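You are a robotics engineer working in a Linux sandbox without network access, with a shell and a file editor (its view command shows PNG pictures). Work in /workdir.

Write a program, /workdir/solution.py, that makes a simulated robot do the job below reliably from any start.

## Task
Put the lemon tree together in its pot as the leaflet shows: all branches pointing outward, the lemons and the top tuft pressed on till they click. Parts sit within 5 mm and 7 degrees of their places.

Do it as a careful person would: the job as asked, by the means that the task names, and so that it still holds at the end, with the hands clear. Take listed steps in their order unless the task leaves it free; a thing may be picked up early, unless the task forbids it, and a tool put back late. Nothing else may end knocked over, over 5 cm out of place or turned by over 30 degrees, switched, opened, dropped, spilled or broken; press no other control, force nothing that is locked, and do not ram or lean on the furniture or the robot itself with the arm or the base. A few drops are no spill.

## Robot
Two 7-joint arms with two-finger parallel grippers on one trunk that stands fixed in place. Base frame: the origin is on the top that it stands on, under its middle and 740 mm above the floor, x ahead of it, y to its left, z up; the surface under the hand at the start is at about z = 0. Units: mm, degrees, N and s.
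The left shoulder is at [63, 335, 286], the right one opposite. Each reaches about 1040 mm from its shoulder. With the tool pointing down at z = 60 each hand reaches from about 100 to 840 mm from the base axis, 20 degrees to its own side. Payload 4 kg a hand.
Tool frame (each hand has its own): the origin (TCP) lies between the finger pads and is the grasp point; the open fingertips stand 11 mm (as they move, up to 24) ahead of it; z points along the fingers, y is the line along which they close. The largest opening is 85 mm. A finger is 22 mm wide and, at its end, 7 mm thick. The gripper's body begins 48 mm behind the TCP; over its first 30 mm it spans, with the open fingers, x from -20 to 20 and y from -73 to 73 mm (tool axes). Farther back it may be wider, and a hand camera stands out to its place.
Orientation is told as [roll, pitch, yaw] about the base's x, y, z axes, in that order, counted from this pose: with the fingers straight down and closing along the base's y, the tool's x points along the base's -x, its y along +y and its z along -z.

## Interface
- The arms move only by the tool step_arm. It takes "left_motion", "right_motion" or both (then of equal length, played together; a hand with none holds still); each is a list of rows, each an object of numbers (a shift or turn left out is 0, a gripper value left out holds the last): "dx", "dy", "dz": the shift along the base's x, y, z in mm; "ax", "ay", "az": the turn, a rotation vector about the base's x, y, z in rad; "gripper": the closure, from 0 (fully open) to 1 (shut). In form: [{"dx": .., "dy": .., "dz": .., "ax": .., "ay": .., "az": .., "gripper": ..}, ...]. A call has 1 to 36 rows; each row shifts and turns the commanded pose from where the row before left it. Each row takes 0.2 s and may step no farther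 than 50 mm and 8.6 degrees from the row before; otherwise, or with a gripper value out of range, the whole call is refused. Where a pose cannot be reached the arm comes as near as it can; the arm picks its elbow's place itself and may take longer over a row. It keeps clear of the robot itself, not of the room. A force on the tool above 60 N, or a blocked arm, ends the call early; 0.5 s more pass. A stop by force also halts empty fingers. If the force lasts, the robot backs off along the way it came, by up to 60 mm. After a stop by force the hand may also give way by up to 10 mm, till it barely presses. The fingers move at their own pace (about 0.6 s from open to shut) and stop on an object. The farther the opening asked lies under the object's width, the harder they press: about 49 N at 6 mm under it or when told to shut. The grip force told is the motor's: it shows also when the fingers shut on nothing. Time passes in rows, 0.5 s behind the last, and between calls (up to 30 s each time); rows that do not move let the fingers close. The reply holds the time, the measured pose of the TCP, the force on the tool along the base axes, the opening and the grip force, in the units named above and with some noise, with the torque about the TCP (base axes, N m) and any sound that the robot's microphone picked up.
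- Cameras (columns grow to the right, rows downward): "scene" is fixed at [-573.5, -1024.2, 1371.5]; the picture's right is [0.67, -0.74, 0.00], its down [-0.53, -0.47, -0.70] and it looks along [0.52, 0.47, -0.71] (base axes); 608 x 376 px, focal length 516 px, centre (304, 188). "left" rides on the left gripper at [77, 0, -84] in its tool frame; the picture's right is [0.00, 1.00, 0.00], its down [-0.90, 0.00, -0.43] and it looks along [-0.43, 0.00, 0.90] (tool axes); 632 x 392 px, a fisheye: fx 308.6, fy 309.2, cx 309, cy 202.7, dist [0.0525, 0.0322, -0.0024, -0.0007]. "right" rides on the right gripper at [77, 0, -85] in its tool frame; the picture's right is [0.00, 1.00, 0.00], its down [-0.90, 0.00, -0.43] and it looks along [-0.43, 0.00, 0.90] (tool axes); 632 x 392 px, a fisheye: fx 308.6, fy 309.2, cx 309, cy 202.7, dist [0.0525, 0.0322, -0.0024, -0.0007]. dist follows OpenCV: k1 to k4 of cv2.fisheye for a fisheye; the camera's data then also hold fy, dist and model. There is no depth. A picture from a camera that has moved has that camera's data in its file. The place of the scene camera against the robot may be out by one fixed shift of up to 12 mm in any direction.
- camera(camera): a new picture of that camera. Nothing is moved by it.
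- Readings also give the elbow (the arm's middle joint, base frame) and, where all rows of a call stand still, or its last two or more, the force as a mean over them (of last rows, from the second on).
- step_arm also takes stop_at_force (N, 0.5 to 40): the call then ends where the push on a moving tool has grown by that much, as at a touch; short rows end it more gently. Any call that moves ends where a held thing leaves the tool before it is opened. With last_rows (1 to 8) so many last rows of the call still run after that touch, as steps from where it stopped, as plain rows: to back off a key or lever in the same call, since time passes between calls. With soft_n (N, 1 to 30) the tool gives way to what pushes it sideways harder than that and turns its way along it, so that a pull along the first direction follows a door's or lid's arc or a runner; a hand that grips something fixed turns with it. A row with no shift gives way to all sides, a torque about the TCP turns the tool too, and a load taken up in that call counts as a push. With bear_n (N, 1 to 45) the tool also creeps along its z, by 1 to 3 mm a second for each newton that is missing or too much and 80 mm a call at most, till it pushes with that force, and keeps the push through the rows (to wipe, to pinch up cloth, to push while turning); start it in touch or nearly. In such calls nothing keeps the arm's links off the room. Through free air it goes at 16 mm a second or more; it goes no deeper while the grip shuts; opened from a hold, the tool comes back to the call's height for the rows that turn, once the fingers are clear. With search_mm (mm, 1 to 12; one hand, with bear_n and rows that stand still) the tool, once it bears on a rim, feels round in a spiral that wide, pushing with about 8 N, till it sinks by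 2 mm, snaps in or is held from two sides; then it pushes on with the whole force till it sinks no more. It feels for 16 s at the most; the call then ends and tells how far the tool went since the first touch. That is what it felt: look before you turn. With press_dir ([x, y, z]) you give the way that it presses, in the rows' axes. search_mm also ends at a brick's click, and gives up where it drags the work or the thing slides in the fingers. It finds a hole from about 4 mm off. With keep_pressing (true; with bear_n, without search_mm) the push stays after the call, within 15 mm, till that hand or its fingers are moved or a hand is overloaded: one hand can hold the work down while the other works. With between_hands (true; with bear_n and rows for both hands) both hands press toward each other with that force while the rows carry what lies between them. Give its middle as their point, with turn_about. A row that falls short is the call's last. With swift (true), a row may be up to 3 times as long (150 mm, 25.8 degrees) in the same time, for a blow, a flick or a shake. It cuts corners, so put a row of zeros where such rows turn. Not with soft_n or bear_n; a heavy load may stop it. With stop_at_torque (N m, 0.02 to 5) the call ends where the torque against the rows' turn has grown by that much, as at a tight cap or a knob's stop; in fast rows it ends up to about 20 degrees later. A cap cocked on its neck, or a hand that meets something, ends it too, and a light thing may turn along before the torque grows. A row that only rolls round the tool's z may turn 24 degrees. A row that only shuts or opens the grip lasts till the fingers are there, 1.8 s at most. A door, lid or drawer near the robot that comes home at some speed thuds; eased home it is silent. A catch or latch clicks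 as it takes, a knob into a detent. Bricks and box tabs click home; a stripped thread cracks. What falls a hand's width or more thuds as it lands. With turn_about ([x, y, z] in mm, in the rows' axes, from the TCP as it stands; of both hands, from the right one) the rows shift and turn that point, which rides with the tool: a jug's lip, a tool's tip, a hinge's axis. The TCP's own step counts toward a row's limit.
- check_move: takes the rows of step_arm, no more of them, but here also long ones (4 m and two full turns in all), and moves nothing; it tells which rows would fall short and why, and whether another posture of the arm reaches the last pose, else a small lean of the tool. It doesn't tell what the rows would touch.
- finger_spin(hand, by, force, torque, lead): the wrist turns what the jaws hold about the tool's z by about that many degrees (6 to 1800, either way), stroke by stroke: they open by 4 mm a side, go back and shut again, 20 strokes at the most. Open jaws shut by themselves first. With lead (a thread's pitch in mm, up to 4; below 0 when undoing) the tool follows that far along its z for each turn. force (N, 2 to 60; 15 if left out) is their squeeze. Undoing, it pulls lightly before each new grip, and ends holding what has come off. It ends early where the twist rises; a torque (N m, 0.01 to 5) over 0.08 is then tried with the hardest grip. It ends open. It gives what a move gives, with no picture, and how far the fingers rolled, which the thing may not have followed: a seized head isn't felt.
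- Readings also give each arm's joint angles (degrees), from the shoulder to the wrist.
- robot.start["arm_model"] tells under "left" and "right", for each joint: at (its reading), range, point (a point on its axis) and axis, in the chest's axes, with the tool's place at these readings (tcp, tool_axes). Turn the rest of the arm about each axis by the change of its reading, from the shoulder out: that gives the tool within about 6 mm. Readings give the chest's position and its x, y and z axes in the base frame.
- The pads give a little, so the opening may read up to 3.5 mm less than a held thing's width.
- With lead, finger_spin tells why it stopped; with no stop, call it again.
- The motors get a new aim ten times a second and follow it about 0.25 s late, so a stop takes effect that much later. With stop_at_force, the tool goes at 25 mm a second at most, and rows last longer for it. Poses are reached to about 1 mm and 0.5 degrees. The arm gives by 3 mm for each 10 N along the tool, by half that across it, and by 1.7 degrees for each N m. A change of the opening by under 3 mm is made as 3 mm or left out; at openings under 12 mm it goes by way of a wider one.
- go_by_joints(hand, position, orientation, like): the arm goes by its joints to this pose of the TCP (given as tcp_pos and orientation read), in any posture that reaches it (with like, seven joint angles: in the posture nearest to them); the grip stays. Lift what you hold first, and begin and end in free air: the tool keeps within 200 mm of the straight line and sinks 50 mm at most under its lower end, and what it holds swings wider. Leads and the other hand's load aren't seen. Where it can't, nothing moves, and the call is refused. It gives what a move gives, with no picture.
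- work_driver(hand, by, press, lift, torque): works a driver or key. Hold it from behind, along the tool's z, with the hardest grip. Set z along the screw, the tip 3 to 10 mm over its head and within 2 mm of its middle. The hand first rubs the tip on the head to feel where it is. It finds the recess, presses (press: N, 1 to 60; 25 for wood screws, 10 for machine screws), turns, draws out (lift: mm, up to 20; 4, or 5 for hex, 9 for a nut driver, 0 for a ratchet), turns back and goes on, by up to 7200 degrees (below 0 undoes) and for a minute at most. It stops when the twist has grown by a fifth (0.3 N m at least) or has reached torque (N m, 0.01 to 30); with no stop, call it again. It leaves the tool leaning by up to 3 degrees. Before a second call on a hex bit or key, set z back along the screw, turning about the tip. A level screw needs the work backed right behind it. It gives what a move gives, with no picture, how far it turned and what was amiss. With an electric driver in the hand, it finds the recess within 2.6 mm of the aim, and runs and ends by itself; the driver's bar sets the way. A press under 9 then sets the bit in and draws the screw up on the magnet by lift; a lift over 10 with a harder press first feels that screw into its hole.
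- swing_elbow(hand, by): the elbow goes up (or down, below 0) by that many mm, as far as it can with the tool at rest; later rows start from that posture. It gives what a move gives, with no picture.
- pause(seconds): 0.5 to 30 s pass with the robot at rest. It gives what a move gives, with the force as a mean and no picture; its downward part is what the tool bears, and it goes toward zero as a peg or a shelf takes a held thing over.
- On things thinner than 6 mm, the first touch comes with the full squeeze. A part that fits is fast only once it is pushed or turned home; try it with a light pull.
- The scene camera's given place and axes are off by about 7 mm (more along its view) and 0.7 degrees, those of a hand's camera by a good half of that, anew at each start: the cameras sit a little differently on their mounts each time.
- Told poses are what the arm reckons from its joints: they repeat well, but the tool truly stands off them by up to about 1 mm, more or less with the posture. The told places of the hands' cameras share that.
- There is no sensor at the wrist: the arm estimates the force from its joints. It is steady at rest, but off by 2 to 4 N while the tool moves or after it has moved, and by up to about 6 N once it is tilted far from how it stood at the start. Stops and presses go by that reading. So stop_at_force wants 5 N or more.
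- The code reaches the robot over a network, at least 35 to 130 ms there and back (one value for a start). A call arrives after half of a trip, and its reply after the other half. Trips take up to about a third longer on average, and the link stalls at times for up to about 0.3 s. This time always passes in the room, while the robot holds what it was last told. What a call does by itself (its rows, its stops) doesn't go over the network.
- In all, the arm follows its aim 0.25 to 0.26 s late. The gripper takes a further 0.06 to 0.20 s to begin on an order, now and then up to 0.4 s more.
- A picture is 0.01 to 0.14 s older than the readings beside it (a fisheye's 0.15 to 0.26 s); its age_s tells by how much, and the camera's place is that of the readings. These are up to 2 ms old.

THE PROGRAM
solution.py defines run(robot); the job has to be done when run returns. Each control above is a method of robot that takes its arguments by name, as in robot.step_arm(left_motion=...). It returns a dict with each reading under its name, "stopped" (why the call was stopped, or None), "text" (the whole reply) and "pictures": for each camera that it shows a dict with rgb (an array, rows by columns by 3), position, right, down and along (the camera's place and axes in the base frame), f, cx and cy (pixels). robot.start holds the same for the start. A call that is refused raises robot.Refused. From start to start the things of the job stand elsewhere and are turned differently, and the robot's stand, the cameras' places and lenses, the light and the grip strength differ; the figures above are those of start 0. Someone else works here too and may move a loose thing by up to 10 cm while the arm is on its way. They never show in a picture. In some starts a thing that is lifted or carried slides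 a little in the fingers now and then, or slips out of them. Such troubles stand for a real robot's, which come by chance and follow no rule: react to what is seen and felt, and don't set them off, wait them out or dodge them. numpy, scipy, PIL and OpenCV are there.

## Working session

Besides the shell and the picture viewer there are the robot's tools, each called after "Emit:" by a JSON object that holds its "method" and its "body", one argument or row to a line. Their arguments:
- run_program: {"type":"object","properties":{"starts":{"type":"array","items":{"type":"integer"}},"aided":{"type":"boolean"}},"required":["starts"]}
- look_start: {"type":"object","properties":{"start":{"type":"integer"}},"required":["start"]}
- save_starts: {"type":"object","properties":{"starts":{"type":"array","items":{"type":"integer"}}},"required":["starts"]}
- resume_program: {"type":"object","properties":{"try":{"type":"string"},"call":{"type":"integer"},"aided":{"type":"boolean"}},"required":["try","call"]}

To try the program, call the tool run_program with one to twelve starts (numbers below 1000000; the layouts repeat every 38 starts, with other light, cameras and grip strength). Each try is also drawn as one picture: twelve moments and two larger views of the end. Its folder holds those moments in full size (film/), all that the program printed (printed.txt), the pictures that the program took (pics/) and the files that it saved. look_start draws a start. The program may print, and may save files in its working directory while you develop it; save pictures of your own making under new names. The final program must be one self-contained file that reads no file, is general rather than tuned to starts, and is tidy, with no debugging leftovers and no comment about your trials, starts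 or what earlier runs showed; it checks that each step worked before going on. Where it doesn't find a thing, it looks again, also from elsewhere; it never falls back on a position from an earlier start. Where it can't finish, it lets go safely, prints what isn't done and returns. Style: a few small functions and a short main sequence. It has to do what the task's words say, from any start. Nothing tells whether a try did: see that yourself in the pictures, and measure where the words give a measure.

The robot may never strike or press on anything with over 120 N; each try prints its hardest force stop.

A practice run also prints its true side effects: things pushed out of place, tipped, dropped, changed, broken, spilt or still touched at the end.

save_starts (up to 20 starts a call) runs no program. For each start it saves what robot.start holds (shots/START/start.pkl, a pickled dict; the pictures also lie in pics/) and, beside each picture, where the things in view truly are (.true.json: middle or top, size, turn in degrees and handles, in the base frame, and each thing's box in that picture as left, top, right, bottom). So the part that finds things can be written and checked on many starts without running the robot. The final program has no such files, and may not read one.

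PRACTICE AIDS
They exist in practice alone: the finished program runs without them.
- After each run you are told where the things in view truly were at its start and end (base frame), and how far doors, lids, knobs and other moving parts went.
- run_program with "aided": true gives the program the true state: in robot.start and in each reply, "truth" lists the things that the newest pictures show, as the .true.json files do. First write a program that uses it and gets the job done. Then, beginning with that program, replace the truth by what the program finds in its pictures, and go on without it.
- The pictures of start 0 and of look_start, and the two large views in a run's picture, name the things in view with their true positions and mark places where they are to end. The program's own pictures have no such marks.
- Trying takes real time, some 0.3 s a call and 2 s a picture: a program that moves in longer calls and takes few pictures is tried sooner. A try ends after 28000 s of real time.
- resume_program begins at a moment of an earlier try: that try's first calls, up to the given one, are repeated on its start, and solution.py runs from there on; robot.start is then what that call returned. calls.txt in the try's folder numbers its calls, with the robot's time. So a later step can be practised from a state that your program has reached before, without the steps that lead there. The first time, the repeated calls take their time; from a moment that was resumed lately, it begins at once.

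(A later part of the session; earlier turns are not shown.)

```bash
cd /workdir && cat src/s65_plan.py src/s70_act.py
```

```text
from s60_look import *


# ---------------------------------------------------------------- grasps and seats

# Where a part may be held: middle, axis, width and cost.
HOLDS = {"thick trunk": [((0, 0, 66.5), Z, 47.5, 0), ((0, 0, 26), Z, 21, 0.5)],
         "thin trunk": [((0, 0, 54.7), Z, 41.6, 0), ((0, 0, 80), Z, 12.2, 1), ((0, 0, 14), Z, 15.3, 1)],
         "branch": [((x, 0, 34), X, 11.2, abs(x - 24) / 20) for x in (16, 24, 34, 44)],
         "sprig": [((14, 0, 41.1), (0.88, 0, 0.47), 9.5, 0.6), ((21, 0, 44.2), (0.93, 0, 0.37), 9.5, 0),
                   ((29, 0, 47.1), (0.95, 0, 0.32), 9.5, 0.3)],
         "lemon": [((0, 0, 29), Z, 44.6, 0)],
         "tuft": [((0, 0, 16), Z, 15.8, 0)]}
# The square pegs serve as holds while a part passes from hand to hand.
PEGS = {"thick trunk": ((0, 0, -18), Z, 14, 0), "thin trunk": ((0, 0, -9), Z, 10, 0),
        "branch": ((0, 0, 11), Z, 7.8, 0), "sprig": ((0, 0, 11), Z, 7.8, 0)}
UPRIGHT = {"branch": turn(Y, 8), "sprig": turn(Y, 20)}
OPENING = 16
HOVER = 11
ANY_TURN = turn(Z, np.arange(0, 360, 30))
# What takes a part, the part's frames there, and how deep it goes in.
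SEATS = {"thick trunk": ("pot", quarter_turns(POT_SOCKET), 33.5),
         "branch": ("thick trunk", BRANCH_SOCKETS @ shift(-20 * Z), 20),
         "lemon": ("branch", LEMON_SEAT @ ANY_TURN, 12.8),
         "thin trunk": ("thick trunk", quarter_turns(THIN_SOCKET @ shift(2.3 * Z)), 19.7),
         "tuft": ("thin trunk", TUFT_SEAT @ ANY_TURN, 14),
         "sprig": ("thin trunk", SPRIG_SOCKETS @ shift(-20 * Z), 20)}
Goal = collections.namedtuple("Goal", "owner frame cost")
Grasps = collections.namedtuple("Grasps", "frames widths costs by_peg")


@functools.cache
def grasps(kind):
    """Tool poses in a part's frame that hold it and touch it nowhere else."""
    surface, angles, rows = cKDTree(SHAPES[kind].points), np.arange(0, 360, 15), []
    roll, pitch = (v.ravel() for v in np.meshgrid(angles, angles))
    for hold in filter(None, [*HOLDS[kind], PEGS.get(kind)]):
        middle, axis, width, cost = hold
        # A peg or a curved stem that is gripped askew rolls flat between the pads.
        by_peg = hold is PEGS.get(kind)
        skew = abs(wrap(roll, 90)) / 15 * (by_peg or kind in UPRIGHT)
        edgewise = (abs(wrap(roll, 180)) > 45) * (kind in UPRIGHT and not by_peg)
        for bite, shallow in ((15, 0), (8, 1), (4.5, 3))[:2 + (width < 16)]:
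            frames = frame_from(axis, Y, middle) @ turn(Z, roll) @ turn(Y, pitch) @ shift((bite - finger_tip(width)) * Z)
            good = skew < (1.5 if kind in UPRIGHT else 0.5)
            for opening, back, need in ((3, 0, -0.5), (OPENING, 0, 3), (OPENING, 14, 3), (OPENING, 28, 3)):
                balls = carry(frames[good] @ shift(-back * Z), hand_balls(width + opening))
                good[good] = (surface.query(balls[..., :3], distance_upper_bound=25)[0] - balls[..., 3]).min(-1) > need
            costs = (cost + shallow + 2 * skew + 1.5 * edgewise)[good]
            rows.append((frames[good], np.full(len(costs), width), costs, np.full(len(costs), by_peg)))
    return Grasps(*map(np.concatenate, zip(*rows)))


def seats(cell, part):
    """The free places for a part on the tree."""
    host, frames, _ = SEATS[part.kind]
    taken = [thing.frame[:3, 3] for thing in cell.seated(part.kind)]
    return [Goal(owner, frame, 0) for owner in cell.all(host) if owner.seat or host == "pot" for frame in frames
            if all(np.linalg.norm((owner.frame @ frame)[:3, 3] - place) > 12 for place in taken)]


def spots(cell, part):
    """Free places on the table, where a part may be stood upright, laid as it lay before or, at worst, as it is held."""
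    low, high = table_of(cell.things)
    places = np.stack(np.meshgrid(np.arange(180, 541, 20), np.arange(-480, 481, 20), 0.0), -1).reshape(-1, 3)
    taken = [apply(thing.frame, thing.shape.points) for thing in cell.things if not thing.hand]
    taken += [apply(cell.all("pot")[0].frame, ring(150)), *(apply(shift(arm.shoulder), ring(80)) for arm in cell.arms.values())]
    room = cKDTree(np.concatenate(taken)[:, :2]).query(places[:, :2])[0]
    room = np.minimum(room, np.minimum(places - low, high - places)[:, 1] - 30)
    order, goals = np.argsort(-room), []
    tilts = [(part.lay if part.hand else part.frame, 3)] + ([(UPRIGHT[part.kind], 0)] if part.kind in UPRIGHT else [])
    tilts += [(turn(Y, lean) @ pose(DOWN) @ part.frame, 12) for lean in (0, -35, 35) if part.hand]
    for tilt, cost in tilts:
        points, drop = apply(tilt, part.shape.points), 0
        if part.hand:
            fingers = carry(tilt @ inv(part.frame), hand_balls(cell.width(part.hand) + OPENING))
            drop = max(0, points[:, 2].min() - (fingers[:, 2] - fingers[:, 3]).min() + 1)
        grounded = shift(-np.r_[points[:, :2].mean(0), points[:, 2].min() - drop]) @ tilt
        goals += [Goal(None, frame, cost + drop + frame[0, 2] + 200 / max(room[i], 20))
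                  for i in order[np.sort(thin_out(places[order], 150))[:3]] for frame in shift(places[i]) @ ANY_TURN @ grounded]
    return goals


def goal_pose(goal):
    return goal.owner.frame @ goal.frame if goal.owner else goal.frame


def pick_path(tool):
    """The tool's poses for a pick: waiting above, backed off, gripping, lifted."""
    backed = tool @ shift(-30 * Z)
    return np.stack([shift(30 * Z) @ backed, backed, tool, shift(55 * Z) @ tool], -3)


def pass_path(tool):
    """The tool's poses as it takes a part from the other hand or leaves it there: waiting, backed off, gripping."""
    return tool @ shift(np.outer([-65, -30, 0], Z))


def place_path(kind, goal, grasp):
    """The tool's poses for a placing: waiting, hovering, letting go, backed off, away."""
    frame = goal_pose(goal)
    if goal.owner:
        hover = frame @ shift((SEATS[kind][2] + HOVER) * Z)
        waiting = hover @ shift((28, 0, 12) if kind == "sprig" else (0, 0, 30))
    else:
        hover, waiting = shift(20 * Z) @ frame, shift(55 * Z) @ frame
    backed = frame @ grasp @ shift(-30 * Z)
    away = shift(15 * Z) @ backed @ shift(-25 * Z)
    return np.stack([waiting @ grasp, hover @ grasp, frame @ grasp, backed, away], -3)


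# ---------------------------------------------------------------- planning a part's way to its seat

PASS_COST = 6
Pick = collections.namedtuple("Pick", "cost part hand grasp width postures")
Place = collections.namedtuple("Place", "cost goal postures")
Take = collections.namedtuple("Take", "cost grasp width")


def cheapest(plans):
    return min(filter(None, plans), key=lambda plan: plan.cost, default=None)


def path_gap(space, path, width):
    """The least gap around the opened hand along a path."""
    halves = pose(path[1:, :3, :3], (path[1:, :3, 3] + path[:-1, :3, 3]) / 2)
    return space.gap(carry(np.r_[path, halves], hand_balls(width + OPENING)), 10).min()


def crowding(gaps, need):
    return np.where(gaps > need, 12 / np.maximum(gaps, 1) - 1.2, np.inf)


def rough_costs(cell, hand, tools):
    """What the best posture for each tool pose costs, with a dislike of a hand that lies flat and of what was tried."""
    batches = np.array_split(tools, len(tools) // 1000 + 1)
    costs = np.concatenate([posture_costs(cell.arms[hand], batch)[1].min(1) for batch in batches])
    for tool in (tool for by, tool in cell.tried if by == hand):
        costs += 3 * (abs(tools - tool)[:, :3] < (0.4, 0.4, 0.4, 15)).all((1, 2))
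    return costs + 4 * (tools[:, 2, 2] + 1) ** 2


class Placing:
    """Ways for a hand that holds a part to put it at one of these goals."""

    def __init__(self, cell, part, goals, need):
        self.cell, self.kind, self.goals, self.need = cell, part.kind, goals, need
        self.space, self.targets = cell.space("left", [part], alone=True), np.array([goal_pose(goal) for goal in goals])

    def costs(self, hand, frames):
        tools = (self.targets @ frames[:, None]).reshape(-1, 4, 4)
        return rough_costs(self.cell, hand, tools).reshape(len(frames), -1) + [goal.cost for goal in self.goals]

    def guess(self, hand, rows):
        """What the first few of these grasps will cost at least."""
        known, costs = grasps(self.kind), np.full(len(rows), np.inf)
        first = np.flatnonzero(~known.by_peg[rows] | (self.goals[0].owner is None))[:max(60, 6000 // len(self.goals))]
        if len(first):
            costs[first] = self.costs(hand, known.frames[rows[first]]).min(1)
        return costs

    def plan(self, hand, grasp, width):
        rough, best = self.costs(hand, grasp[None])[0], None
        for i in np.argsort(rough)[:min(12, np.isfinite(rough).sum())]:
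            if best and best.cost <= rough[i]:
                break
            path = place_path(self.kind, self.goals[i], grasp)
            cost = rough[i] + crowding(path_gap(self.space, path, width), self.need)
            if cost < (best.cost if best else np.inf):
                found = clear_posture(self.cell.arms[hand], self.space, path, self.cell.joints(hand))
                best = Place(cost, self.goals[i], found[0]) if found else best
        return best


class Passing:
    """Ways for a hand that holds a part to give it to the other, which then places it or gives it back in a better grasp."""

    def __init__(self, placing):
        self.known, self.takes = grasps(placing.kind), {}
        frames, widths, costs, by_peg = self.known
        rows = np.argsort(costs + 4 * (frames[:, 2, 2] + 1) ** 2)
        for hand in HANDS:
            bounds = costs[rows] + placing.guess(hand, rows)
            plans = ((i, placing.plan(hand, frames[i], widths[i])) for i in rows[np.argsort(bounds)[:min(90, np.isfinite(bounds).sum())]])
            self.takes[hand] = sorted((Take(costs[i] + plan.cost, frames[i], widths[i]) for i, plan in plans if plan), key=lambda take: take.cost)[:40]
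        spare = np.flatnonzero(by_peg & (costs == 0))[::2]
        onward = {hand: [(i, self.plan(hand, frames[i], widths[i])) for i in spare] for hand in HANDS}
        for hand in HANDS:
            self.takes[hand] += [Take(plan.cost, frames[i], widths[i]) for i, plan in onward[hand] if plan]

    def guess(self, hand, rows):
        return PASS_COST + 1.5 * ~self.known.by_peg[rows]

    def options(self, hand, grasp, width):
        """The grasps by which the other hand can take the part from this one, the best first."""
        giver, options = carry(grasp @ shift(np.outer([0, -20], Z)), bulky_hand(width)).reshape(-1, 4), []
        for take in self.takes[other(hand)]:
            room = ball_gap(carry(take.grasp, bulky_hand(take.width)), giver)
            if room > 3:
                options.append(take._replace(cost=PASS_COST + take.cost + crowding(min(room, 10), 3)))
        return sorted(options, key=lambda take: take.cost)

    def plan(self, hand, grasp, width):
        return cheapest(self.options(hand, grasp, width))


@functools.cache
def bulky_hand(width):
    """The opened hand, with room to spare around its body."""
    balls = hand_balls(width + OPENING)
    return balls + np.outer(balls[:, 2] < -60, (0, 0, 0, 7))


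def best_pick(cell, part, onward, need):
    """The best way for either hand to pick a part up so that it can then go on in this way; or None."""
    frames, widths, costs, _ = grasps(part.kind)
    space, tools, choices, best = cell.space("left", [part], alone=True), part.frame @ frames, [], None
    costs = np.where(tools[:, 2, 2] < 0.1, costs, np.inf)
    for width in np.unique(widths[np.isfinite(costs)]):
        rows = np.isfinite(costs) & (widths == width)
        costs[rows] += crowding(space.gap(carry(tools[rows], hand_balls(width + OPENING)), 10), need)
    usable = np.flatnonzero(np.isfinite(costs))
    for hand in HANDS if len(usable) else ():
        picking = costs[usable] + rough_costs(cell, hand, tools[usable])
        order = np.argsort(picking)[:np.isfinite(picking).sum()]
        choices += [(a + b, a, i, hand) for a, b, i in zip(picking[order], onward.guess(hand, usable[order]), usable[order])]
    for bound, cost, i, hand in sorted(choices)[:200]:
        if bound + 0.3 >= (best.cost if best else np.inf):
            break
        path = pick_path(tools[i])
        found = path_gap(space, path, widths[i]) > need and clear_posture(cell.arms[hand], space, path, cell.joints(hand))
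        plan = found and onward.plan(hand, frames[i], widths[i])
        if plan:
            best = cheapest([best, Pick(cost + plan.cost, part, hand, frames[i], widths[i], found[0])])
    return best


def pick_for_seat(cell, parts, need):
    """The best pick of one of these parts that leads to a seat, at once or by way of the other hand."""
    goals = seats(cell, parts[0])
    best = cheapest(best_pick(cell, part, Placing(cell, part, goals, need), need) for part in parts)
    if best and best.cost < PASS_COST + 3:
        return best
    passing = Passing(Placing(cell, parts[0], goals, need))
    return cheapest([best, *(best_pick(cell, part, passing, need) for part in parts)])


def pick_for_spot(cell, parts, need):
    """The best pick of one of these parts that leads to a free spot on the table."""
    return cheapest(best_pick(cell, part, Placing(cell, part, spots(cell, part), need), need) for part in parts)


def meeting(cell, hand, takes):
    """Where the hands meet for one of these takes: the giver's postures and the taker's pick."""
    part, taker, count = cell.held(hand), other(hand), 2000
    space = cell.space(hand, alone=True)
    for take in takes[:6]:
        frames = pose(Rotation.random(count, cell.rng).as_matrix(), cell.rng.uniform((200, -300, 180), (520, 300, 450), (count, 3)))
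        tools = {hand: frames @ inv(part.frame), taker: frames @ take.grasp}
        costs = frames[:, 2, 3] / 150 + sum(posture_costs(cell.arms[h], tools[h], cell.joints(h))[1].min(1) for h in HANDS)
        for i in np.argsort(costs)[:min(80, np.isfinite(costs).sum())]:
            paths = {hand: pass_path(tools[hand][i])[::-1], taker: pass_path(tools[taker][i])}
            if min(space.gap(carry(paths[h], cell.load(h))).min() for h in HANDS) < 39:
                continue
            found = {h: clear_posture(cell.arms[h], space, paths[h], cell.joints(h)) for h in HANDS}
            if all(found.values()) and all(ball_gap(link_balls(cell.arms[h], found[h][0])[0],
                                                    cell.body(other(h), found[other(h)][0]).reshape(-1, 4)).min() > 30 for h in HANDS):
                return found[hand][0], Pick(take.cost, part, taker, take.grasp, take.width, found[taker][0])
    raise Setback(f"no place to pass the {part.kind} on")
from s65_plan import *


# ---------------------------------------------------------------- picking up, passing on, putting down

SURE = 0.66


def marks(thing):
    return apply(thing.frame, scattered(thing.shape.points, 8))


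def both_views(cell):
    return [take(cell, hand) for hand in HANDS]


def measure(cell, part, shots):
    """Fits a loose part to these pictures, of which the last has to show it there."""
    fit(shots, {part: loose_play(part)}, cell.things)
    if agreement(shots[-1:], part, cell.things)[0] < SURE:
        part.lost = True
        raise Setback(f"the {part.kind} is not where it was")


def inspect(cell, part):
    """Measures a loose part from two sides; a trunk's turn shows only at its sockets."""
    trunk = "trunk" in part.kind
    shots = [look(cell, HANDS, marks(part), 175, near_to(part.frame[:3, 2] + Z, 20))] if trunk else []
    shots = look_around(cell, marks(part), 175, 2 - len(shots), shots)
    measure(cell, part, shots)
    if trunk:
        best_fit(shots, part, cell.things, part.frame @ turn(Z, np.arange(-45, 45, 15)), play(1, 6), 3)
    return shots


def held_play(part):
    """How far a held part may be off; a lemon's outline tells little of its tilt, so that is hardly changed."""
    return play(1.5, 0.25 if part.kind == "lemon" else 4)


def find_in_hand(cell, part, shots, slid=True):
    """Fits a held part, which may have rolled flat between the pads or slid along them; tells how well it agrees."""
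    changes = [np.eye(4)]
    if part.kind in UPRIGHT:
        axes = np.r_[part.frame[:3, :3].T, -part.frame[:3, :3].T]
        changes.append(pose(spin(np.cross(axes[np.argmax(axes[:, 1])], Y))))
    if slid:
        changes += [*turn(Y, np.array([-20, -10, 10, 20])), *shift(6 * np.array([X, -X, Z, -Z]))]
    frames = shift(10 * Z) @ changes @ shift(-10 * Z) @ part.frame
    best_fit(shots, part, cell.things, frames, held_play(part), 6, 0.12 if part.kind == "lemon" else 0.04)
    return agreement(shots, part, cell.things)[0]


def withdraw(cell, hand, width, rise=15):
    """Opens the hand a little and draws it back from what it had between its fingers."""
    cell.grip(hand, width + OPENING)
    tool = cell.tool(hand)
    cell.glide(hand, tool @ shift(-30 * Z), 5, stop_at_force=10)
    cell.glide(hand, shift(rise * Z) @ tool @ shift(-55 * Z), 10)


def close_on(cell, pick):
    """Brings the open hand from where it waits on to the part and shuts it."""
    part, hand = pick.part, pick.hand
    gripping = part.placed(cell.tools()) @ pick.grasp
    cell.settle(hand, gripping @ shift(-30 * Z), 15)
    cell.settle(hand, gripping, 5, stop_at_force=10)
    there = apart(cell.tool(hand), gripping)[0] < 3
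    if there:
        cell.grip(hand, 0)
    if not (there and -4.5 < cell.width(hand) - pick.width < 2.5):
        withdraw(cell, hand, pick.width, 0 if part.hand else 15)
        raise Setback(f"the fingers did not get round the {part.kind}")
    part.frame, part.hand = inv(cell.tool(hand)) @ part.placed(cell.tools()), hand


def pick_up(cell, pick, shots):
    part, hand = pick.part, pick.hand
    planned = part.frame @ pick.grasp
    cell.tried.append((hand, planned))
    cell.grip(hand, pick.width + OPENING)
    cell.travel(hand, pick.postures)
    measure(cell, part, shots + [take(cell, hand)])
    if sum(apart(planned, part.frame @ pick.grasp)) > 8:
        raise Setback(f"the {part.kind} has shifted")
    part.lay, part.tries = part.frame, 0
    close_on(cell, pick)
    gripping = cell.tool(hand)
    if cell.glide(hand, shift(55 * Z) @ gripping, 5, stop_at_force=25):
        cell.glide(hand, gripping, 5, stop_at_force=8)
        cell.let_go(hand)
        withdraw(cell, hand, pick.width)
        raise Setback(f"the {part.kind} did not come up")
    part.pinned = False
    find_in_hand(cell, part, [take(cell, hand)], slid=False)


def pass_on(cell, hand, takes):
    """Gives the held part to the other hand."""
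    postures, pick = meeting(cell, hand, takes)
    part, width, planned = pick.part, cell.width(hand), pick.part.frame
    cell.travel(hand, postures)
    cell.grip(pick.hand, pick.width + OPENING)
    cell.follow(pick.hand, pick.postures[0])
    if find_in_hand(cell, part, both_views(cell)) < 0.5:
        raise Setback(f"the {part.kind} does not show between the fingers")
    room = ball_gap(carry(part.frame @ pick.grasp, hand_balls(pick.width + OPENING)), hand_balls(width))
    if room < 1.5 or sum(apart(planned, part.frame)) > 20:
        raise Setback(f"the {part.kind} has slid in the fingers")
    close_on(cell, pick)
    withdraw(cell, hand, width, 0)
    find_in_hand(cell, part, both_views(cell), slid=False)


def ease_off(cell, hand, rest):
    """Takes off what the hand still pushes down with."""
    cell.glide(hand, shift(np.clip((cell.force(hand) - rest)[2] / 2.2, 0, 6) * Z) @ cell.tool(hand))


def put_down(cell, hand):
    """Lays the held part on a free spot of the table."""
    part, width = cell.held(hand), cell.width(hand)
    place = Placing(cell, part, spots(cell, part), 0.3).plan(hand, inv(part.frame), width)
    if not place:
        raise Setback(f"no place to put the {part.kind} down")
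    lying = goal_pose(place.goal) @ inv(part.frame)
    cell.tried.append((hand, lying))
    cell.travel(hand, place.postures)
    rest = cell.force(hand)
    cell.glide(hand, shift(-6 * Z) @ lying, 4, stop_at_force=8)
    ease_off(cell, hand, rest)
    cell.let_go(hand)
    withdraw(cell, hand, width)
```

```bash
cd /workdir && cat src/s75_mount.py src/s80_search.py src/s90_main.py; cat exp/devlog.py exp/dev.py; cat t44.py
```

```text
from s70_act import *


# ---------------------------------------------------------------- putting a part in its seat

# One step of a press, in the owner's frame; a branch gives way outward and down as it is pressed.
PRESS_STEPS = {"lemon": LEMON_SEAT @ shift((0.7, 0, -3)) @ turn(Y, 0.7) @ inv(LEMON_SEAT), "tuft": shift(-2.5 * Z)}


def off_seat(cell, part, goal):
    """Where the part is, seen from its seat."""
    return inv(goal_pose(goal)) @ part.placed(cell.tools())


def relate(cell, shots, part, owner, reach=4):
    """Fits a part and its owner to the same pictures; tells how well the part agrees with them."""
    shake = [play(0.1, 0.03) if shot.hand == part.hand else play(1, 0.15) for shot in shots]
    fit(shots, {part: held_play(part), owner: play(1.5, (0.3, 0.3, 2) if owner.kind == "pot" else 2)}, cell.things, reach, shake)
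    return agreement(shots, part, cell.things)[0]


def follow_tree(cell, shots):
    """Fits the tree as a whole, for it leans a little this way or that as it grows."""
    if cell.seated(*KIT):
        fit(shots, {tuple(cell.seated(*KIT)): play(2, 1.5)}, cell.things, 8)


def watch(cell, hand, points, shots):
    """These pictures and, if the other hand can get there, one of the points from a new side."""
    with contextlib.suppress(NoWay):
        return shots + [look(cell, [other(hand)], points, 165, across_from(shots, points.mean(0), 30))]
    return shots


def aim(cell, hand, goal):
    """Brings the held part from where it waits to right over its seat, by what both hands see."""
    part = cell.held(hand)
    rim = goal_pose(goal) @ shift((SEATS[part.kind][2] if part.kind in UPRIGHT else 0) * Z)
    points = apply(rim, np.r_[ring(9, 3) + 4 * Z, ring(9, 3) + 16 * Z])
    shots = watch(cell, hand, np.r_[points, part.placed(cell.tools())[None, :3, 3]], [take(cell, hand)])
    follow_tree(cell, shots)
    find_in_hand(cell, part, shots)
    relate(cell, shots, part, goal.owner, 6)
    share, length = agreement(shots, goal.owner, cell.things)
    if share < 0.4 and length > 60:
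        cell.all("pot")[0].lost = True
        raise Setback("the pot is not where it was")
    if cell.glide(hand, place_path(part.kind, goal, inv(part.frame))[1], 5, stop_at_force=8):
        raise Setback(f"the {part.kind} met something on its way")
    shots = watch(cell, hand, points, both_views(cell))
    for _ in range(3):
        if relate(cell, shots, part, goal.owner) < 0.5 and find_in_hand(cell, part, shots) < 0.5:
            raise Setback(f"the {part.kind} does not show between the fingers")
        hover = place_path(part.kind, goal, inv(part.frame))[1]
        if sum(apart(hover @ part.frame, part.placed(cell.tools()))) < 2.5:
            break
        cell.glide(hand, hover, 4)
        shots += both_views(cell)


def lower(cell, hand, goal):
    """Lowers the held part till it bears, feeling for the way in if it stays short, and sees that it is in."""
    part, seat = cell.held(hand), goal_pose(goal)
    depth = SEATS[part.kind][2]
    for height, pace in ((depth + 3, 4), (depth + 3, 4), (-3, 3)):
        cell.glide(hand, seat @ shift(height * Z) @ inv(part.frame), pace, stop_at_force=8)
    if off_seat(cell, part, goal)[2, 3] > 2.5:
        cell.rows(hand, [{}] * 3, bear_n=14, search_mm=3, press_dir=(-seat[:3, 2]).tolist())
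    sure = relate(cell, both_views(cell), part, goal.owner, 6)
    *aside, short = off_seat(cell, part, goal)[:3, 3]
    if not part.clicked and (sure < 0.3 or np.hypot(*aside) > 3.5 or short > depth / 2):
        raise Setback(f"the {part.kind} did not go in")


def press(cell, hand, goal, rest):
    """Pushes the held part on step by step till it clicks, and goes back by the same steps."""
    part, count = cell.held(hand), 0
    step = goal.owner.frame @ PRESS_STEPS[part.kind] @ inv(goal.owner.frame)
    while not part.clicked and (cell.force(hand) - rest)[2] < 46 and off_seat(cell, part, goal)[2, 3] > -20 and count < 20:
        cell.glide(hand, step @ cell.tool(hand), 2)
        count += 1
    cell.glide(hand, np.linalg.matrix_power(inv(step), count) @ cell.tool(hand), 5)


def press_home(cell, hand, goal, rest):
    """Presses a lemon or the tuft on; if it does not click, it is let settle and gripped anew."""
    part, width = cell.held(hand), cell.width(hand)
    for _ in range(3):
        press(cell, hand, goal, rest)
        if part.clicked:
            break
        cell.grip(hand, width + 8)
        cell.grip(hand, 0)


def sits(cell, part, shots):
    """Whether these pictures show a part in its seat."""
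    follow_tree(cell, shots)
    sure = relate(cell, shots, part, part.seat.owner, 6)
    off = off_seat(cell, part, part.seat)
    return sure > 0.5 and np.linalg.norm(off[:3, 3]) < 4 and off[2, 2] > np.cos(np.radians(7))


def confirm(cell, part, shots):
    """Sees that a part sits in its seat, with more pictures if these leave a doubt; if not, it is lost."""
    if sits(cell, part, shots):
        return
    part.frame = goal_pose(part.seat)
    if not (part.clicked or sits(cell, part, look_around(cell, marks(part), 190, 2))):
        part.seat, part.lost = None, True
        raise Setback(f"the {part.kind} is not in its seat")


def mount(cell, hand, place):
    """Carries the held part to its seat, puts it in and lets go."""
    part, width, goal = cell.held(hand), cell.width(hand), place.goal
    cell.tried.append((hand, goal_pose(goal) @ inv(part.frame)))
    cell.travel(hand, place.postures)
    waiting, cell.ahead[hand] = cell.tool(hand), list(place.postures[1:])
    try:
        aim(cell, hand, goal)
        rest = cell.force(hand)
        lower(cell, hand, goal)
        if part.kind in PRESS_STEPS:
            press_home(cell, hand, goal, rest)
        ease_off(cell, hand, rest)
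    except Setback:
        rise = np.clip(waiting[2, 3] - 12 - cell.tool(hand)[2, 3], 0, 45)
        cell.glide(hand, shift(rise * goal_pose(goal)[:3, 2]) @ cell.tool(hand), 4)
        cell.glide(hand, waiting, 8)
        raise
    finally:
        cell.ahead[hand] = []
    cell.let_go(hand)
    part.frame, part.seat = goal_pose(goal), goal
    withdraw(cell, hand, width)
    confirm(cell, part, both_views(cell))
from s75_mount import *


# ---------------------------------------------------------------- finding what is lost

def gone(cell, shots, thing):
    """Whether a thing is lost, or these pictures should show it and do not."""
    share, length = agreement(shots, thing, cell.things)
    return thing.lost or (share < 0.35 and length > 200)


def find_tree(cell, shots):
    """Finds the pot anew and moves the tree along with it."""
    pot = cell.all("pot")[0]
    tree = [pot, *cell.seated(*KIT)]
    others = [thing for thing in cell.things if thing not in tree]
    found = find_pot(shots, others)
    if agreement(shots, found, others)[0] > 0.4:
        turns = quarter_turns(np.eye(4))
        move = min(found.frame @ turns, key=lambda frame: apart(frame, pot.frame)[1]) @ inv(pot.frame)
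        for thing in tree:
            thing.frame = move @ thing.frame
    pot.lost = False
    follow_tree(cell, shots)


def take_stock(cell, shots, box=None):
    """Brings what is known of the pot and the loose parts in line with these pictures."""
    if gone(cell, shots, cell.all("pot")[0]):
        find_tree(cell, shots)
    for part in [part for part in cell.loose(*KIT) if gone(cell, shots, part)]:
        cell.things.remove(part)
    if unseen_kinds(cell):
        cell.things += find_parts(shots, cell.things, unseen_kinds(cell), cell.rng, box)


def search_near(cell, thing):
    """Looks all round the place where a thing was lost."""
    low, high = table_of(cell.things)
    middle = np.clip(thing.middle(), low + 80, high - 80) * (1, 1, 0)
    if thing.kind in KIT:
        cell.things.remove(thing)
    shots = look_around(cell, middle + ring(100, 6) + 30 * Z, 290, 4, hands=cell.free_hands())
    by_tree = np.linalg.norm(middle - cell.all("pot")[0].frame[:3, 3]) < 200
    take_stock(cell, shots, (middle - (170, 170, 0), middle + (170, 170, 300 if by_tree else 135)))


def search_table(cell):
    """Looks all over the table again, from other sides than before."""
    shots = overview(cell, cell.all("leaflet")[0], 0.35)
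    if any(gone(cell, shots, rack) for rack in cell.all("rack")):
        cell.things = [thing for thing in cell.things if thing.kind != "rack"]
        cell.things += find_racks(shots, cell.things)
    take_stock(cell, shots)
from s80_search import *


# ---------------------------------------------------------------- the job

PATIENCE = 16


def shut_in(cell):
    """The loose parts that the hands could no longer get at once the branches and the lemons are on."""
    known, pot = cell.things, cell.all("pot")[0]
    near = [part for part in cell.loose(*KIT) if not part.pinned and np.linalg.norm(part.middle() - pot.middle()) < 270]
    cell.things = list(known)
    for kind in ["branch"] * 4 + ["lemon"] * 4:
        part = Thing(kind, None)
        part.seat = seats(cell, part)[0]
        part.frame = goal_pose(part.seat)
        cell.things.append(part)
    stuck = [part for part in near if not pick_for_spot(cell, [part], 2.5)]
    cell.things = known
    return stuck


def fetch(cell, kind):
    """Picks up a part of this kind or, where that has to come first, one that is to be moved aside."""
    parts = cell.loose(kind)
    neighbours = [thing for thing in cell.loose(*KIT) if thing.kind != kind and not thing.pinned
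                  and any(np.linalg.norm(thing.middle() - part.middle()) < 130 for part in parts)]
    stuck = shut_in(cell) if kind == "branch" and not cell.seated(kind) else []
    for planner, candidates in ((pick_for_spot, stuck), (pick_for_seat, parts), (pick_for_spot, parts), (pick_for_spot, neighbours)):
        for need in (2.5, 0.3) if candidates else ():
            pick = planner(cell, candidates, need)
            if pick:
                shots = inspect(cell, pick.part)
                pick = planner(cell, [pick.part], need) or planner(cell, [pick.part], 0.3)
            if pick:
                return pick_up(cell, pick, shots)
    raise Setback(f"no way to pick up a {kind}")


def carry_on(cell, hand, kind):
    """Takes the held part a step further: into its seat, into the other hand or, failing that, back on the table."""
    part = cell.held(hand)
    grasp, width = inv(part.frame), cell.width(hand)
    part.tries += 1
    if part.kind == kind and part.tries <= 6:
        placing = Placing(cell, part, seats(cell, part), 0.3)
        place = placing.plan(hand, grasp, width)
        takes = [] if place and place.cost < PASS_COST + 3 else Passing(placing).options(hand, grasp, width)
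        if takes and not (place and place.cost < takes[0].cost):
            return pass_on(cell, hand, takes)
        if place:
            return mount(cell, hand, place)
    put_down(cell, hand)


def add_part(cell, kind):
    """Works, through any setbacks, till one more part of this kind is on the tree."""
    before, setbacks = len(cell.seated(kind)), 0
    for _ in range(PATIENCE):
        lost, holding = [thing for thing in cell.things if thing.lost], list(filter(cell.held, HANDS))
        try:
            if lost:
                search_near(cell, lost[0])
            elif holding:
                carry_on(cell, holding[0], kind)
            elif setbacks >= 3 or not cell.loose(kind):
                setbacks = 0
                search_table(cell)
            else:
                fetch(cell, kind)
        except Setback as setback:
            print(f"Trying again, as {setback}.")
            setbacks += 1
        if len(cell.seated(kind)) > before:
            return
    raise Setback(f"a {kind} could not be put on")


def check_tree(cell):
    """Looks at the finished tree from three sides, and puts back a sprig that has come out."""
    points = np.array([part.middle() for part in cell.seated(*KIT)])
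    shots = look_around(cell, points, 300, 3)
    follow_tree(cell, shots)
    for part in cell.seated(*KIT):
        fit(shots, {part: play(2, 2)}, cell.things, 4)
        if gone(cell, shots, part):
            part.seat, part.lost = None, True
    if all(part.kind == "sprig" for part in cell.things if part.lost):
        for _ in range(KIT["sprig"] - len(cell.seated("sprig"))):
            add_part(cell, "sprig")


def begin(cell):
    for _ in range(3):
        try:
            return get_to_know(cell)
        except Setback as setback:
            print(f"Looking again, as {setback}.")
    raise Setback("the pot and the racks were not found")


def finish(cell):
    """Lays down what a hand still holds, takes both hands clear and tells what is not done."""
    for hand in 3 * list(HANDS):
        with contextlib.suppress(Setback):
            if cell.held(hand):
                put_down(cell, hand)
    for hand in HANDS:
        with contextlib.suppress(Setback):
            cell.park(hand)
    undone = [f"{count - len(cell.seated(kind))} {kind} not on" for kind, count in KIT.items() if len(cell.seated(kind)) < count]
    undone += [f"a {part.kind} did not click" for part in cell.seated(*PRESS_STEPS) if not part.clicked]
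    print("Not done: " + ", ".join(undone) + "." if undone else "The tree is put together.")


def run(robot):
    cell = Cell(robot)
    try:
        begin(cell)
        for kind, count in KIT.items():
            for _ in range(count):
                add_part(cell, kind)
        check_tree(cell)
    except Setback as setback:
        print(f"Stopping, as {setback}.")
    finish(cell)
# ---- development wrapper: logs every call and shot
import pickle, time, traceback, os, builtins, resource
np.set_printoptions(precision=2, suppress=True, linewidth=170)
def _pack(r):
    r = dict(r)
    if r.get('pictures'):
        r['pictures'] = {k: dict(p, rgb=cv2.imencode('.png', np.asarray(p['rgb']))[1]) for k, p in r['pictures'].items()}
    return r
DEV = {}
class Logged:
    def __init__(s, robot):
        s._r, s.start, s.Refused, s.n, s.t = robot, robot.start, robot.Refused, 0, 0
        s.f = open('log.pkl', 'wb'); pickle.dump(('start', {}, _pack(robot.start)), s.f); s.truth = robot.start.get('truth'); s.w0 = time.time(); s.wait = 0
        DEV['robot'] = s
    def __getattr__(s, name):
        def call(**kw):
            s.n += 1; w = time.time()
            try: r = getattr(s._r, name)(**kw)
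            except s.Refused as e:
                pickle.dump((name, kw, str(e)), s.f); s.f.flush(); note('REFUSED', name, e); raise
            s.wait += time.time() - w; s.t = r.get('t', s.t)
            pickle.dump((name, kw, _pack(r)), s.f); s.f.flush()
            if r.get('truth'): s.truth = r['truth']
            if r.get('stopped') and 'as much as was asked' not in r['stopped']: note('  stopped', name, r['stopped'])
            return r
        return call
def _state(things): return [(t.kind, t.frame, t.hand, bool(t.seat)) for t in things]
_snap = Cell.snap
def _logged_snap(cell, hand):
    DEV['cell'] = cell
    shot = _snap(cell, hand); shot.n = cell.robot.n
    with open('shots.pkl', 'ab') as f:
        pickle.dump(dict(n=shot.n, hand=hand, tools=shot.tools, widths={h: cell.width(h) for h in HANDS}, mounts=dict(cell.mounts), truth=cell.robot.truth, whites=dict(cell.whites),
                         things=_state(cell.things), joints={h: cell.joints(h) for h in HANDS}), f)
    return shot
Cell.snap = _logged_snap
def note(*a):
    r = DEV['robot']
    with open('notes.txt', 'a') as f: builtins.print(f"[{r.n} t={r.t:.0f} r={time.time()-r.w0:.0f} c={time.process_time():.0f}]", *a, file=f)
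_fit = fit
def fit(shots, free, things, *a, **k):
    import sys
    caller = sys._getframe(1).f_code.co_name
    members = [t for g in free for t in (g if isinstance(g, tuple) else (g,))]
    before = _state(members); _fit(shots, free, things, *a, **k)
    if caller not in ('find_parts', 'best_fit'):
        DEV['fits'] = DEV.get('fits', -1) + 1
        with open('fits.pkl', 'ab') as f:
            pickle.dump(dict(caller=caller, shots=[s.n for s in shots], shakes=[s.shake for s in shots], before=before, after=_state(members), others=_state([t for t in things if t not in members]), mounts=dict(shots[0].mounts)), f)
        note(f"  fit{DEV['fits']} {caller}", *[f"{t.kind} {apart(b[1], t.frame)[0]:.1f}mm {apart(b[1], t.frame)[1]:.1f}d ag=" + '/'.join(f'{agreement([s], t, things)[0]:.2f}' for s in shots[-3:]) for b, t in list(zip(before, members))[:1 if caller == 'follow_tree' else 2]])
# ---- development hooks around the real run()
print = note
def _truth_near(cell, part):
    name = {'branch': 'long branch', 'sprig': 'blossom sprig', 'lemon': 'imitation lemon', 'tuft': 'leaf tuft'}.get(part.kind, part.kind)
    P = part.shape.points; T = part.placed(cell.tools()); c = apply(T, (P.min(0) + P.max(0)) / 2)
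    L = [t for t in cell.robot.truth or [] if t['name'] == name]
    if not L: return ''
    t = min(L, key=lambda t: np.linalg.norm(t['centre'] - c))
    return f"truth d={(t['centre'] - c).round(1)} tilt {t['tilt']}/{np.degrees(np.arccos(np.clip(T[2, 2], -1, 1))):.0f}"
def _hook(name, before=None, after=None):
    f = globals()[name]
    def g(*a, **k):
        if before: before(*a, **k)
        r = f(*a, **k)
        if after: after(r, *a, **k)
        return r
    globals()[name] = g
def _save(cell, kind):
    T = cell.things; ix = {id(t): i for i, t in enumerate(T)}
    rows = [dict(t.__dict__, shape=None, seat=t.seat and (ix[id(t.seat.owner)], t.seat.frame)) for t in T]
    with open('states.pkl', 'ab') as f:
        pickle.dump(dict(n=cell.robot.n, t=cell.reading['t'], kind=kind, rows=rows, mounts=dict(cell.mounts), whites=cell.whites, corner=cell.corner, tried=cell.tried), f)
def _off(cell, hand, goal):
    part = cell.held(hand); o = off_seat(cell, part, goal)
    return f"off {o[:3, 3].round(1)} tilt {np.degrees(np.arccos(min(1, o[2, 2]))):.1f} F {cell.force(hand)} w {cell.width(hand)} {_truth_near(cell, part)}"
_tilt = lambda T: round(np.degrees(np.arccos(np.clip(-T[2, 2], -1, 1))))
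_hook('fetch', lambda cell, kind: (_save(cell, kind), note('== fetch', kind)))
_hook('carry_on', lambda cell, hand, kind: _save(cell, kind))
_hook('shut_in', None, lambda r, cell: r and note('shut in', [(p.kind, p.middle().round()) for p in r]))
_hook('inspect', None, lambda r, cell, part: note(' inspected', part.kind, part.middle().round(), _truth_near(cell, part)))
_hook('close_on', None, lambda r, cell, p: note(' held', p.hand, f'cost {p.cost:.1f} w {p.width}->{cell.width(p.hand)} tool tilt {_tilt(cell.tool(p.hand))} skew {np.degrees(np.arccos(min(1, abs(p.grasp[1, 1])))):.0f} grip', cell.reading[p.hand + '_grasp_force']))
_hook('pass_on', lambda cell, hand, takes: note('-- pass', hand, round(float(takes[0].cost), 1)))
_hook('put_down', lambda cell, hand: note('-- put down', hand))
_hook('mount', lambda cell, hand, p: note('-- mount', hand, f'cost {p.cost:.1f} tool tilt {_tilt(goal_pose(p.goal) @ inv(cell.held(hand).frame))}'))
_hook('aim', None, lambda r, cell, hand, goal: note(' aimed', _off(cell, hand, goal)))
_hook('lower', None, lambda r, cell, hand, goal: note(' lowered', _off(cell, hand, goal)))
_hook('press', lambda *a: DEV.update(peak=0, low=0), lambda r, cell, hand, goal, rest: note(' pressed', cell.held(hand).clicked, f"peak {DEV['peak'] - rest[2]:.0f}", _off(cell, hand, goal)))
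_hook('sits', None, lambda r, cell, part, shots: note(' sits', r, off_seat(cell, part, part.seat)[:3, 3].round(1), f"{np.degrees(np.arccos(min(1, off_seat(cell, part, part.seat)[2, 2]))):.1f}d", _truth_near(cell, part)))
_hook('search_near', lambda cell, t: note('-- search near', t.kind, t.middle().round()), lambda r, cell, t: note(' unseen', unseen_kinds(cell)))
_hook('search_table', lambda cell: note('-- search table'), lambda r, cell: note(' unseen', unseen_kinds(cell)))
_hook('get_to_know', None, lambda r, cell: note('known; unseen', unseen_kinds(cell)))
_hook('watch', None, lambda r, cell, hand, points, shots: len(r) == len(shots) and note('  NO OBSERVER'))
_hook('check_tree', lambda cell: (_save(cell, None), note('== check')))
_find_in_hand = find_in_hand
def find_in_hand(cell, part, shots, slid=True):
    before = part.frame; r = _find_in_hand(cell, part, shots, slid); DEV['fits'] = DEV.get('fits', -1) + 1
    with open('fits.pkl', 'ab') as f:
        pickle.dump(dict(caller='hand', shots=[s.n for s in shots], shakes=[s.shake for s in shots], before=[(part.kind, before, part.hand, False)], after=_state([part]), others=_state([t for t in cell.things if t is not part]), mounts=dict(cell.mounts)), f)
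    note(f"  fit{DEV['fits']} in hand {np.linalg.norm(part.middle() - apply(before, part.shape.points.mean(0))):.1f}mm {apart(before, part.frame)[1]:.1f}d ag={r:.2f}", '/'.join(f'{agreement([s], part, cell.things)[0]:.2f}' for s in shots[-3:]))
    return r
_rows = Cell.rows
def _rows2(cell, hand, rows, **o):
    r = _rows(cell, hand, rows, **o); DEV['peak'] = max(DEV.get('peak', 0), cell.force(hand)[2])
    if 'search_mm' in o: note('  SEARCH', [l for l in cell.reading['text'].split('\n') if not l.startswith(('left', 'right', 'chest', 't:'))])
    if 'thud' in str(cell.reading.get('heard')): note('  HEARD', cell.reading['heard'])
    return r
Cell.rows = _rows2
_run = run
def run(robot):
    robot = Logged(robot)
    try:
        if robot.start['t'] > 5: _resume(robot)
        else: _run(robot)
    except Exception:
        note(traceback.format_exc()); builtins.print('crashed')
    builtins.print(open('notes.txt').readlines()[-1][:200])
def _resume(robot):
    """goes on from the state that the earlier try saved at this moment"""
    import glob
    for p in sorted(glob.glob('/workdir/runs/*/states.pkl'), reverse=True):
        with open(p, 'rb') as f:
            while True:
                try: s = pickle.load(f)
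                except EOFError: s = None; break
                if abs(s['t'] - robot.start['t']) < 1e-3 and s['n']: break
        if s: break
    with open(p.replace('states', 'log'), 'rb') as f: first = pickle.load(f)[2]
    now = robot.start; robot.start = first; cell = Cell(robot); cell.reading = now
    pickle.dump(('first', {}, first), open('first.pkl', 'wb'))
    cell.things = [Thing(r['kind'], r['frame']) for r in s['rows']]
    for t, r in zip(cell.things, s['rows']):
        t.__dict__.update(r, shape=t.shape, seat=r['seat'] and Goal(cell.things[r['seat'][0]], r['seat'][1], 0))
    cell.mounts, cell.whites, cell.corner, cell.tried = s['mounts'], s['whites'], s['corner'], s['tried']
    todo = [kind for kind, count in KIT.items() for _ in range(count - len(cell.seated(kind)))]
    try:
        for kind in todo[:DEV.get('parts', 99)]: add_part(cell, kind)
        if len(todo) <= DEV.get('parts', 99): check_tree(cell)
    except Setback as e: note('Stopping', e)
    finish(cell)
"""redo a logged relate fit with the present code"""
from vf import *
import s75_mount as A, sys
class C: pass
run=int(sys.argv[1]); ims=[]
for arg in sys.argv[2:]:
    start,k=map(int,arg.split(':'))
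    S,b,a,o=get_fit(run,start,k); p,w=a; c=C(); c.things=o+a; rel=lambda:inv(w.frame)@p.placed(S[-1].tools); R0=rel()
    for s in S: s.shake=np.zeros(6)
    for _ in range(2): g=A.relate(c,S,p,w)
    D=inv(R0)@rel(); print(arg,len(S),'tip moves',D[:3,3].round(1),np.degrees(rotvec(D[:3,:3])).round(1),'ag',round(g,2),[round(agreement([s],w,c.things)[0],2) for s in S])
    at=apply(p.placed(S[-1].tools),-4*Z)
    ims+=[view(s,[p,w],o,at=at,mm=35,size=400) for s in S[-4:]]
grid(ims,4)
```

```bash
cd /workdir && export OMP_NUM_THREADS=1 OPENBLAS_NUM_THREADS=1 && cat vf.py rs.py sim.py && time python3 t44.py 11 9:146 11:142
```

```text
"""vf.py RUN START FIT.. : crops around the fitted things in a logged fit's shots"""
from dv import *
from s55_find import *
def mk(rows):
    out=[]
    for k,f,h,s in rows:
        t=Thing(k,f); t.hand=h; t.seat=s or None; out.append(t)
    return out
def get_shots(run,start,ns,mounts):
    log=unpickle_all(rundir(run,start)+'/log.pkl'); info={s['n']:s for s in unpickle_all(rundir(run,start)+'/shots.pkl')}
    arms={h:Arm(log[0][2]['arm_model'][h],log[0][2]['chest position']) for h in HANDS}; out=[]
    whites=list(info.values())[-1]['whites']
    for n in ns:
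        s=info[n]; body=robot_balls(arms,{h:(s['joints'][h],s['widths'][h]) for h in arms})
        o=Shot(unpack(log[n][2])['pictures'][s['hand']],s['hand'],s['tools'],body,mounts or s['mounts']); o.info=s; o.n=n; paint(o,whites[s['hand']]); out.append(o)
    return out
def get_fit(run,start,k):
    F=unpickle_all(rundir(run,start)+'/fits.pkl')[k]
    S=get_shots(run,start,F['shots'],dict(F['mounts']))
    for s,k in zip(S,F.get('shakes',[])): s.shake=k
    return S,mk(F['before']),mk(F['after']),mk(F['others'])
def view(shot,free,things,at=None,mm=60,size=420,draw=True):
    at=apply(free[0].placed(shot.tools),free[0].shape.points.mean(0)) if at is None else at
    c,d=shot.project(np.array(at,float)); r=mm*shot.focal[0]/d; sc=size/2/r
    im=crop(np.clip(255*(np.asarray(shot.rgb,np.float32)/255)**.7,0,255).astype(np.uint8),c,(r,r),sc); im=cv2.resize(im,(size,size))
    depth=depth_map(shot,{*free,*things})
    for t in free if draw else []:
        if not len(t.shape.edges): continue
        P,N,L,C=outline(shot,t.shape,t.shown(shot.tools),shot.camera,depth)
        for u,k in zip((shot.project(P)[0]-c+r)*sc,C):
            cv2.circle(im,tuple(np.round(u*16).astype(int)),14,[(0,255,255),(255,0,255),(0,0,255),(0,0,255),0,(255,255,0)][k],-1,cv2.LINE_AA,4)
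    return im
if __name__=='__main__':
    run,start=map(int,sys.argv[1:3]); ims=[]; labs=[]
    mm=float(next((a[3:] for a in sys.argv if a.startswith('mm=')),65))
    for k in [int(a) for a in sys.argv[3:] if '=' not in a]:
        S,b,a,o=get_fit(run,start,k)
        for s in S[-4:]: ims.append(view(s,a,o,mm=mm)); labs.append(f'fit{k} n{s.n} {s.hand}')
    grid(ims,min(len(ims),4 if len(ims)!=6 else 3),labels=labs)
"""offline restore of a Cell at the end (or at call n) of a run"""
from vf import *
import s65_plan as P, sim, time
from s65_plan import *
def restore(run,start,n=None):
    log=unpickle_all(rundir(run,start)+'/log.pkl'); n=n or len(log)-1
    info=[s for s in unpickle_all(rundir(run,start)+'/shots.pkl') if s['n']<=n][-1]
    fake=sim.Fake(start%38 if start%38<20 else 0,P); fake.start=unpack(log[0][2]); cell=Cell(fake)
    cell.reading=fake.r=[l[2] for l in log[:n+1] if isinstance(l[2],dict) and 'left_tcp_pos' in l[2]][-1]
    cell.things=mk(info['things']); cell.mounts=info['mounts']; cell.whites=info['whites']; cell.corner=apply(cell.all('leaflet')[0].frame,WALLS)[:2]
    return cell,log
def draw(cell,extra=(),out='/workdir/v/a.png',at=(350,0,150),span=550):
    ims=[]
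    B=np.concatenate([POLE]+[column_balls(a) for a in cell.arms.values()]+[cell.body(h) for h in HANDS])
    for u,v in (((0,-1,0),(-1,0,0)),((0,-1,0),(0,0,-1)),((1,0,0),(0,0,-1))):
        im=np.full((560,560,3),255,np.uint8); s=280/span; f=lambda p:(np.stack([(p-at)@u,(p-at)@v],-1)*s+280).astype(int)
        for t in cell.things:
            if not t.hand:
                p=f(apply(t.frame,t.shape.points)); p=p[((p>=0)&(p<560)).all(1)]; im[p[:,1],p[:,0]]=(0,130,0)
        for balls,c in [(B,(0,0,255))]+[(e,(255,0,0)) for e in extra]:
            for b,p in zip(balls,f(balls[:,:3])): cv2.circle(im,tuple(map(int,p)),max(1,int(b[3]*s)),c,1)
        ims.append(im)
    grid(ims,3,out)
"""dev: kinematic stand-in for the robot, to try planners offline"""
import pickle, numpy as np
class Refused(Exception): pass
class Fake:
    Refused=Refused
    def __init__(s,k,mod):
        import json,glob
        s.m=mod; s.start=pickle.load(open(f'/workdir/shots/{k}/start.pkl','rb'))
        T={}
        for f in glob.glob(f'/workdir/shots/{k}/pics/*.true.json'):
            for t in json.load(open(f))['things']: T[(t['name'],tuple(t['centre']))]=t
        s.start['truth']=list(T.values()); s.r=dict(s.start); s.r['pictures']={}
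        s.arms={h:mod.Arm(s.start['arm_model'][h],s.start['chest position']) for h in mod.HANDS}
    def set(s,h,q):
        m=s.m; T=s.arms[h].chain(q)[2]; s.r=dict(s.r)
        s.r[h+'_joint angles']=np.degrees(q).tolist(); s.r[h+'_tcp_pos']=T[:3,3].tolist()
        s.r[h+'_orientation']=m.Rotation.from_matrix(T[:3,:3]@m.DOWN).as_euler('xyz',degrees=True).tolist()
    def go_by_joints(s,hand,position,orientation,like):
        dq=np.abs(np.array(like)-s.r[hand+'_joint angles']).max()
        s.set(hand,np.radians(like)); s.r['t']+=.6+dq/18.5; return s.r
    def pause(s,seconds): s.r=dict(s.r); s.r['t']+=seconds+.5; return s.r
    def camera(s,camera): return dict(pictures={camera:s.start['pictures'][camera]},truth=s.start['truth'])
9:146 5 tip moves [ 0.1  2.7 -0.4] [3.1 0.1 1.5] ag 0.82 [np.float64(0.54), np.float64(0.65), np.float64(0.63), np.float64(0.61), np.float64(0.68)]
11:142 5 tip moves [ 0.3 -1.   0. ] [-1.7 -0.4  3.3] ag 0.65 [np.float64(0.71), np.float64(0.69), np.float64(0.69), np.float64(0.57), np.float64(0.74)]
real	0m2.326s
user	0m2.020s
sys	0m0.213s
```

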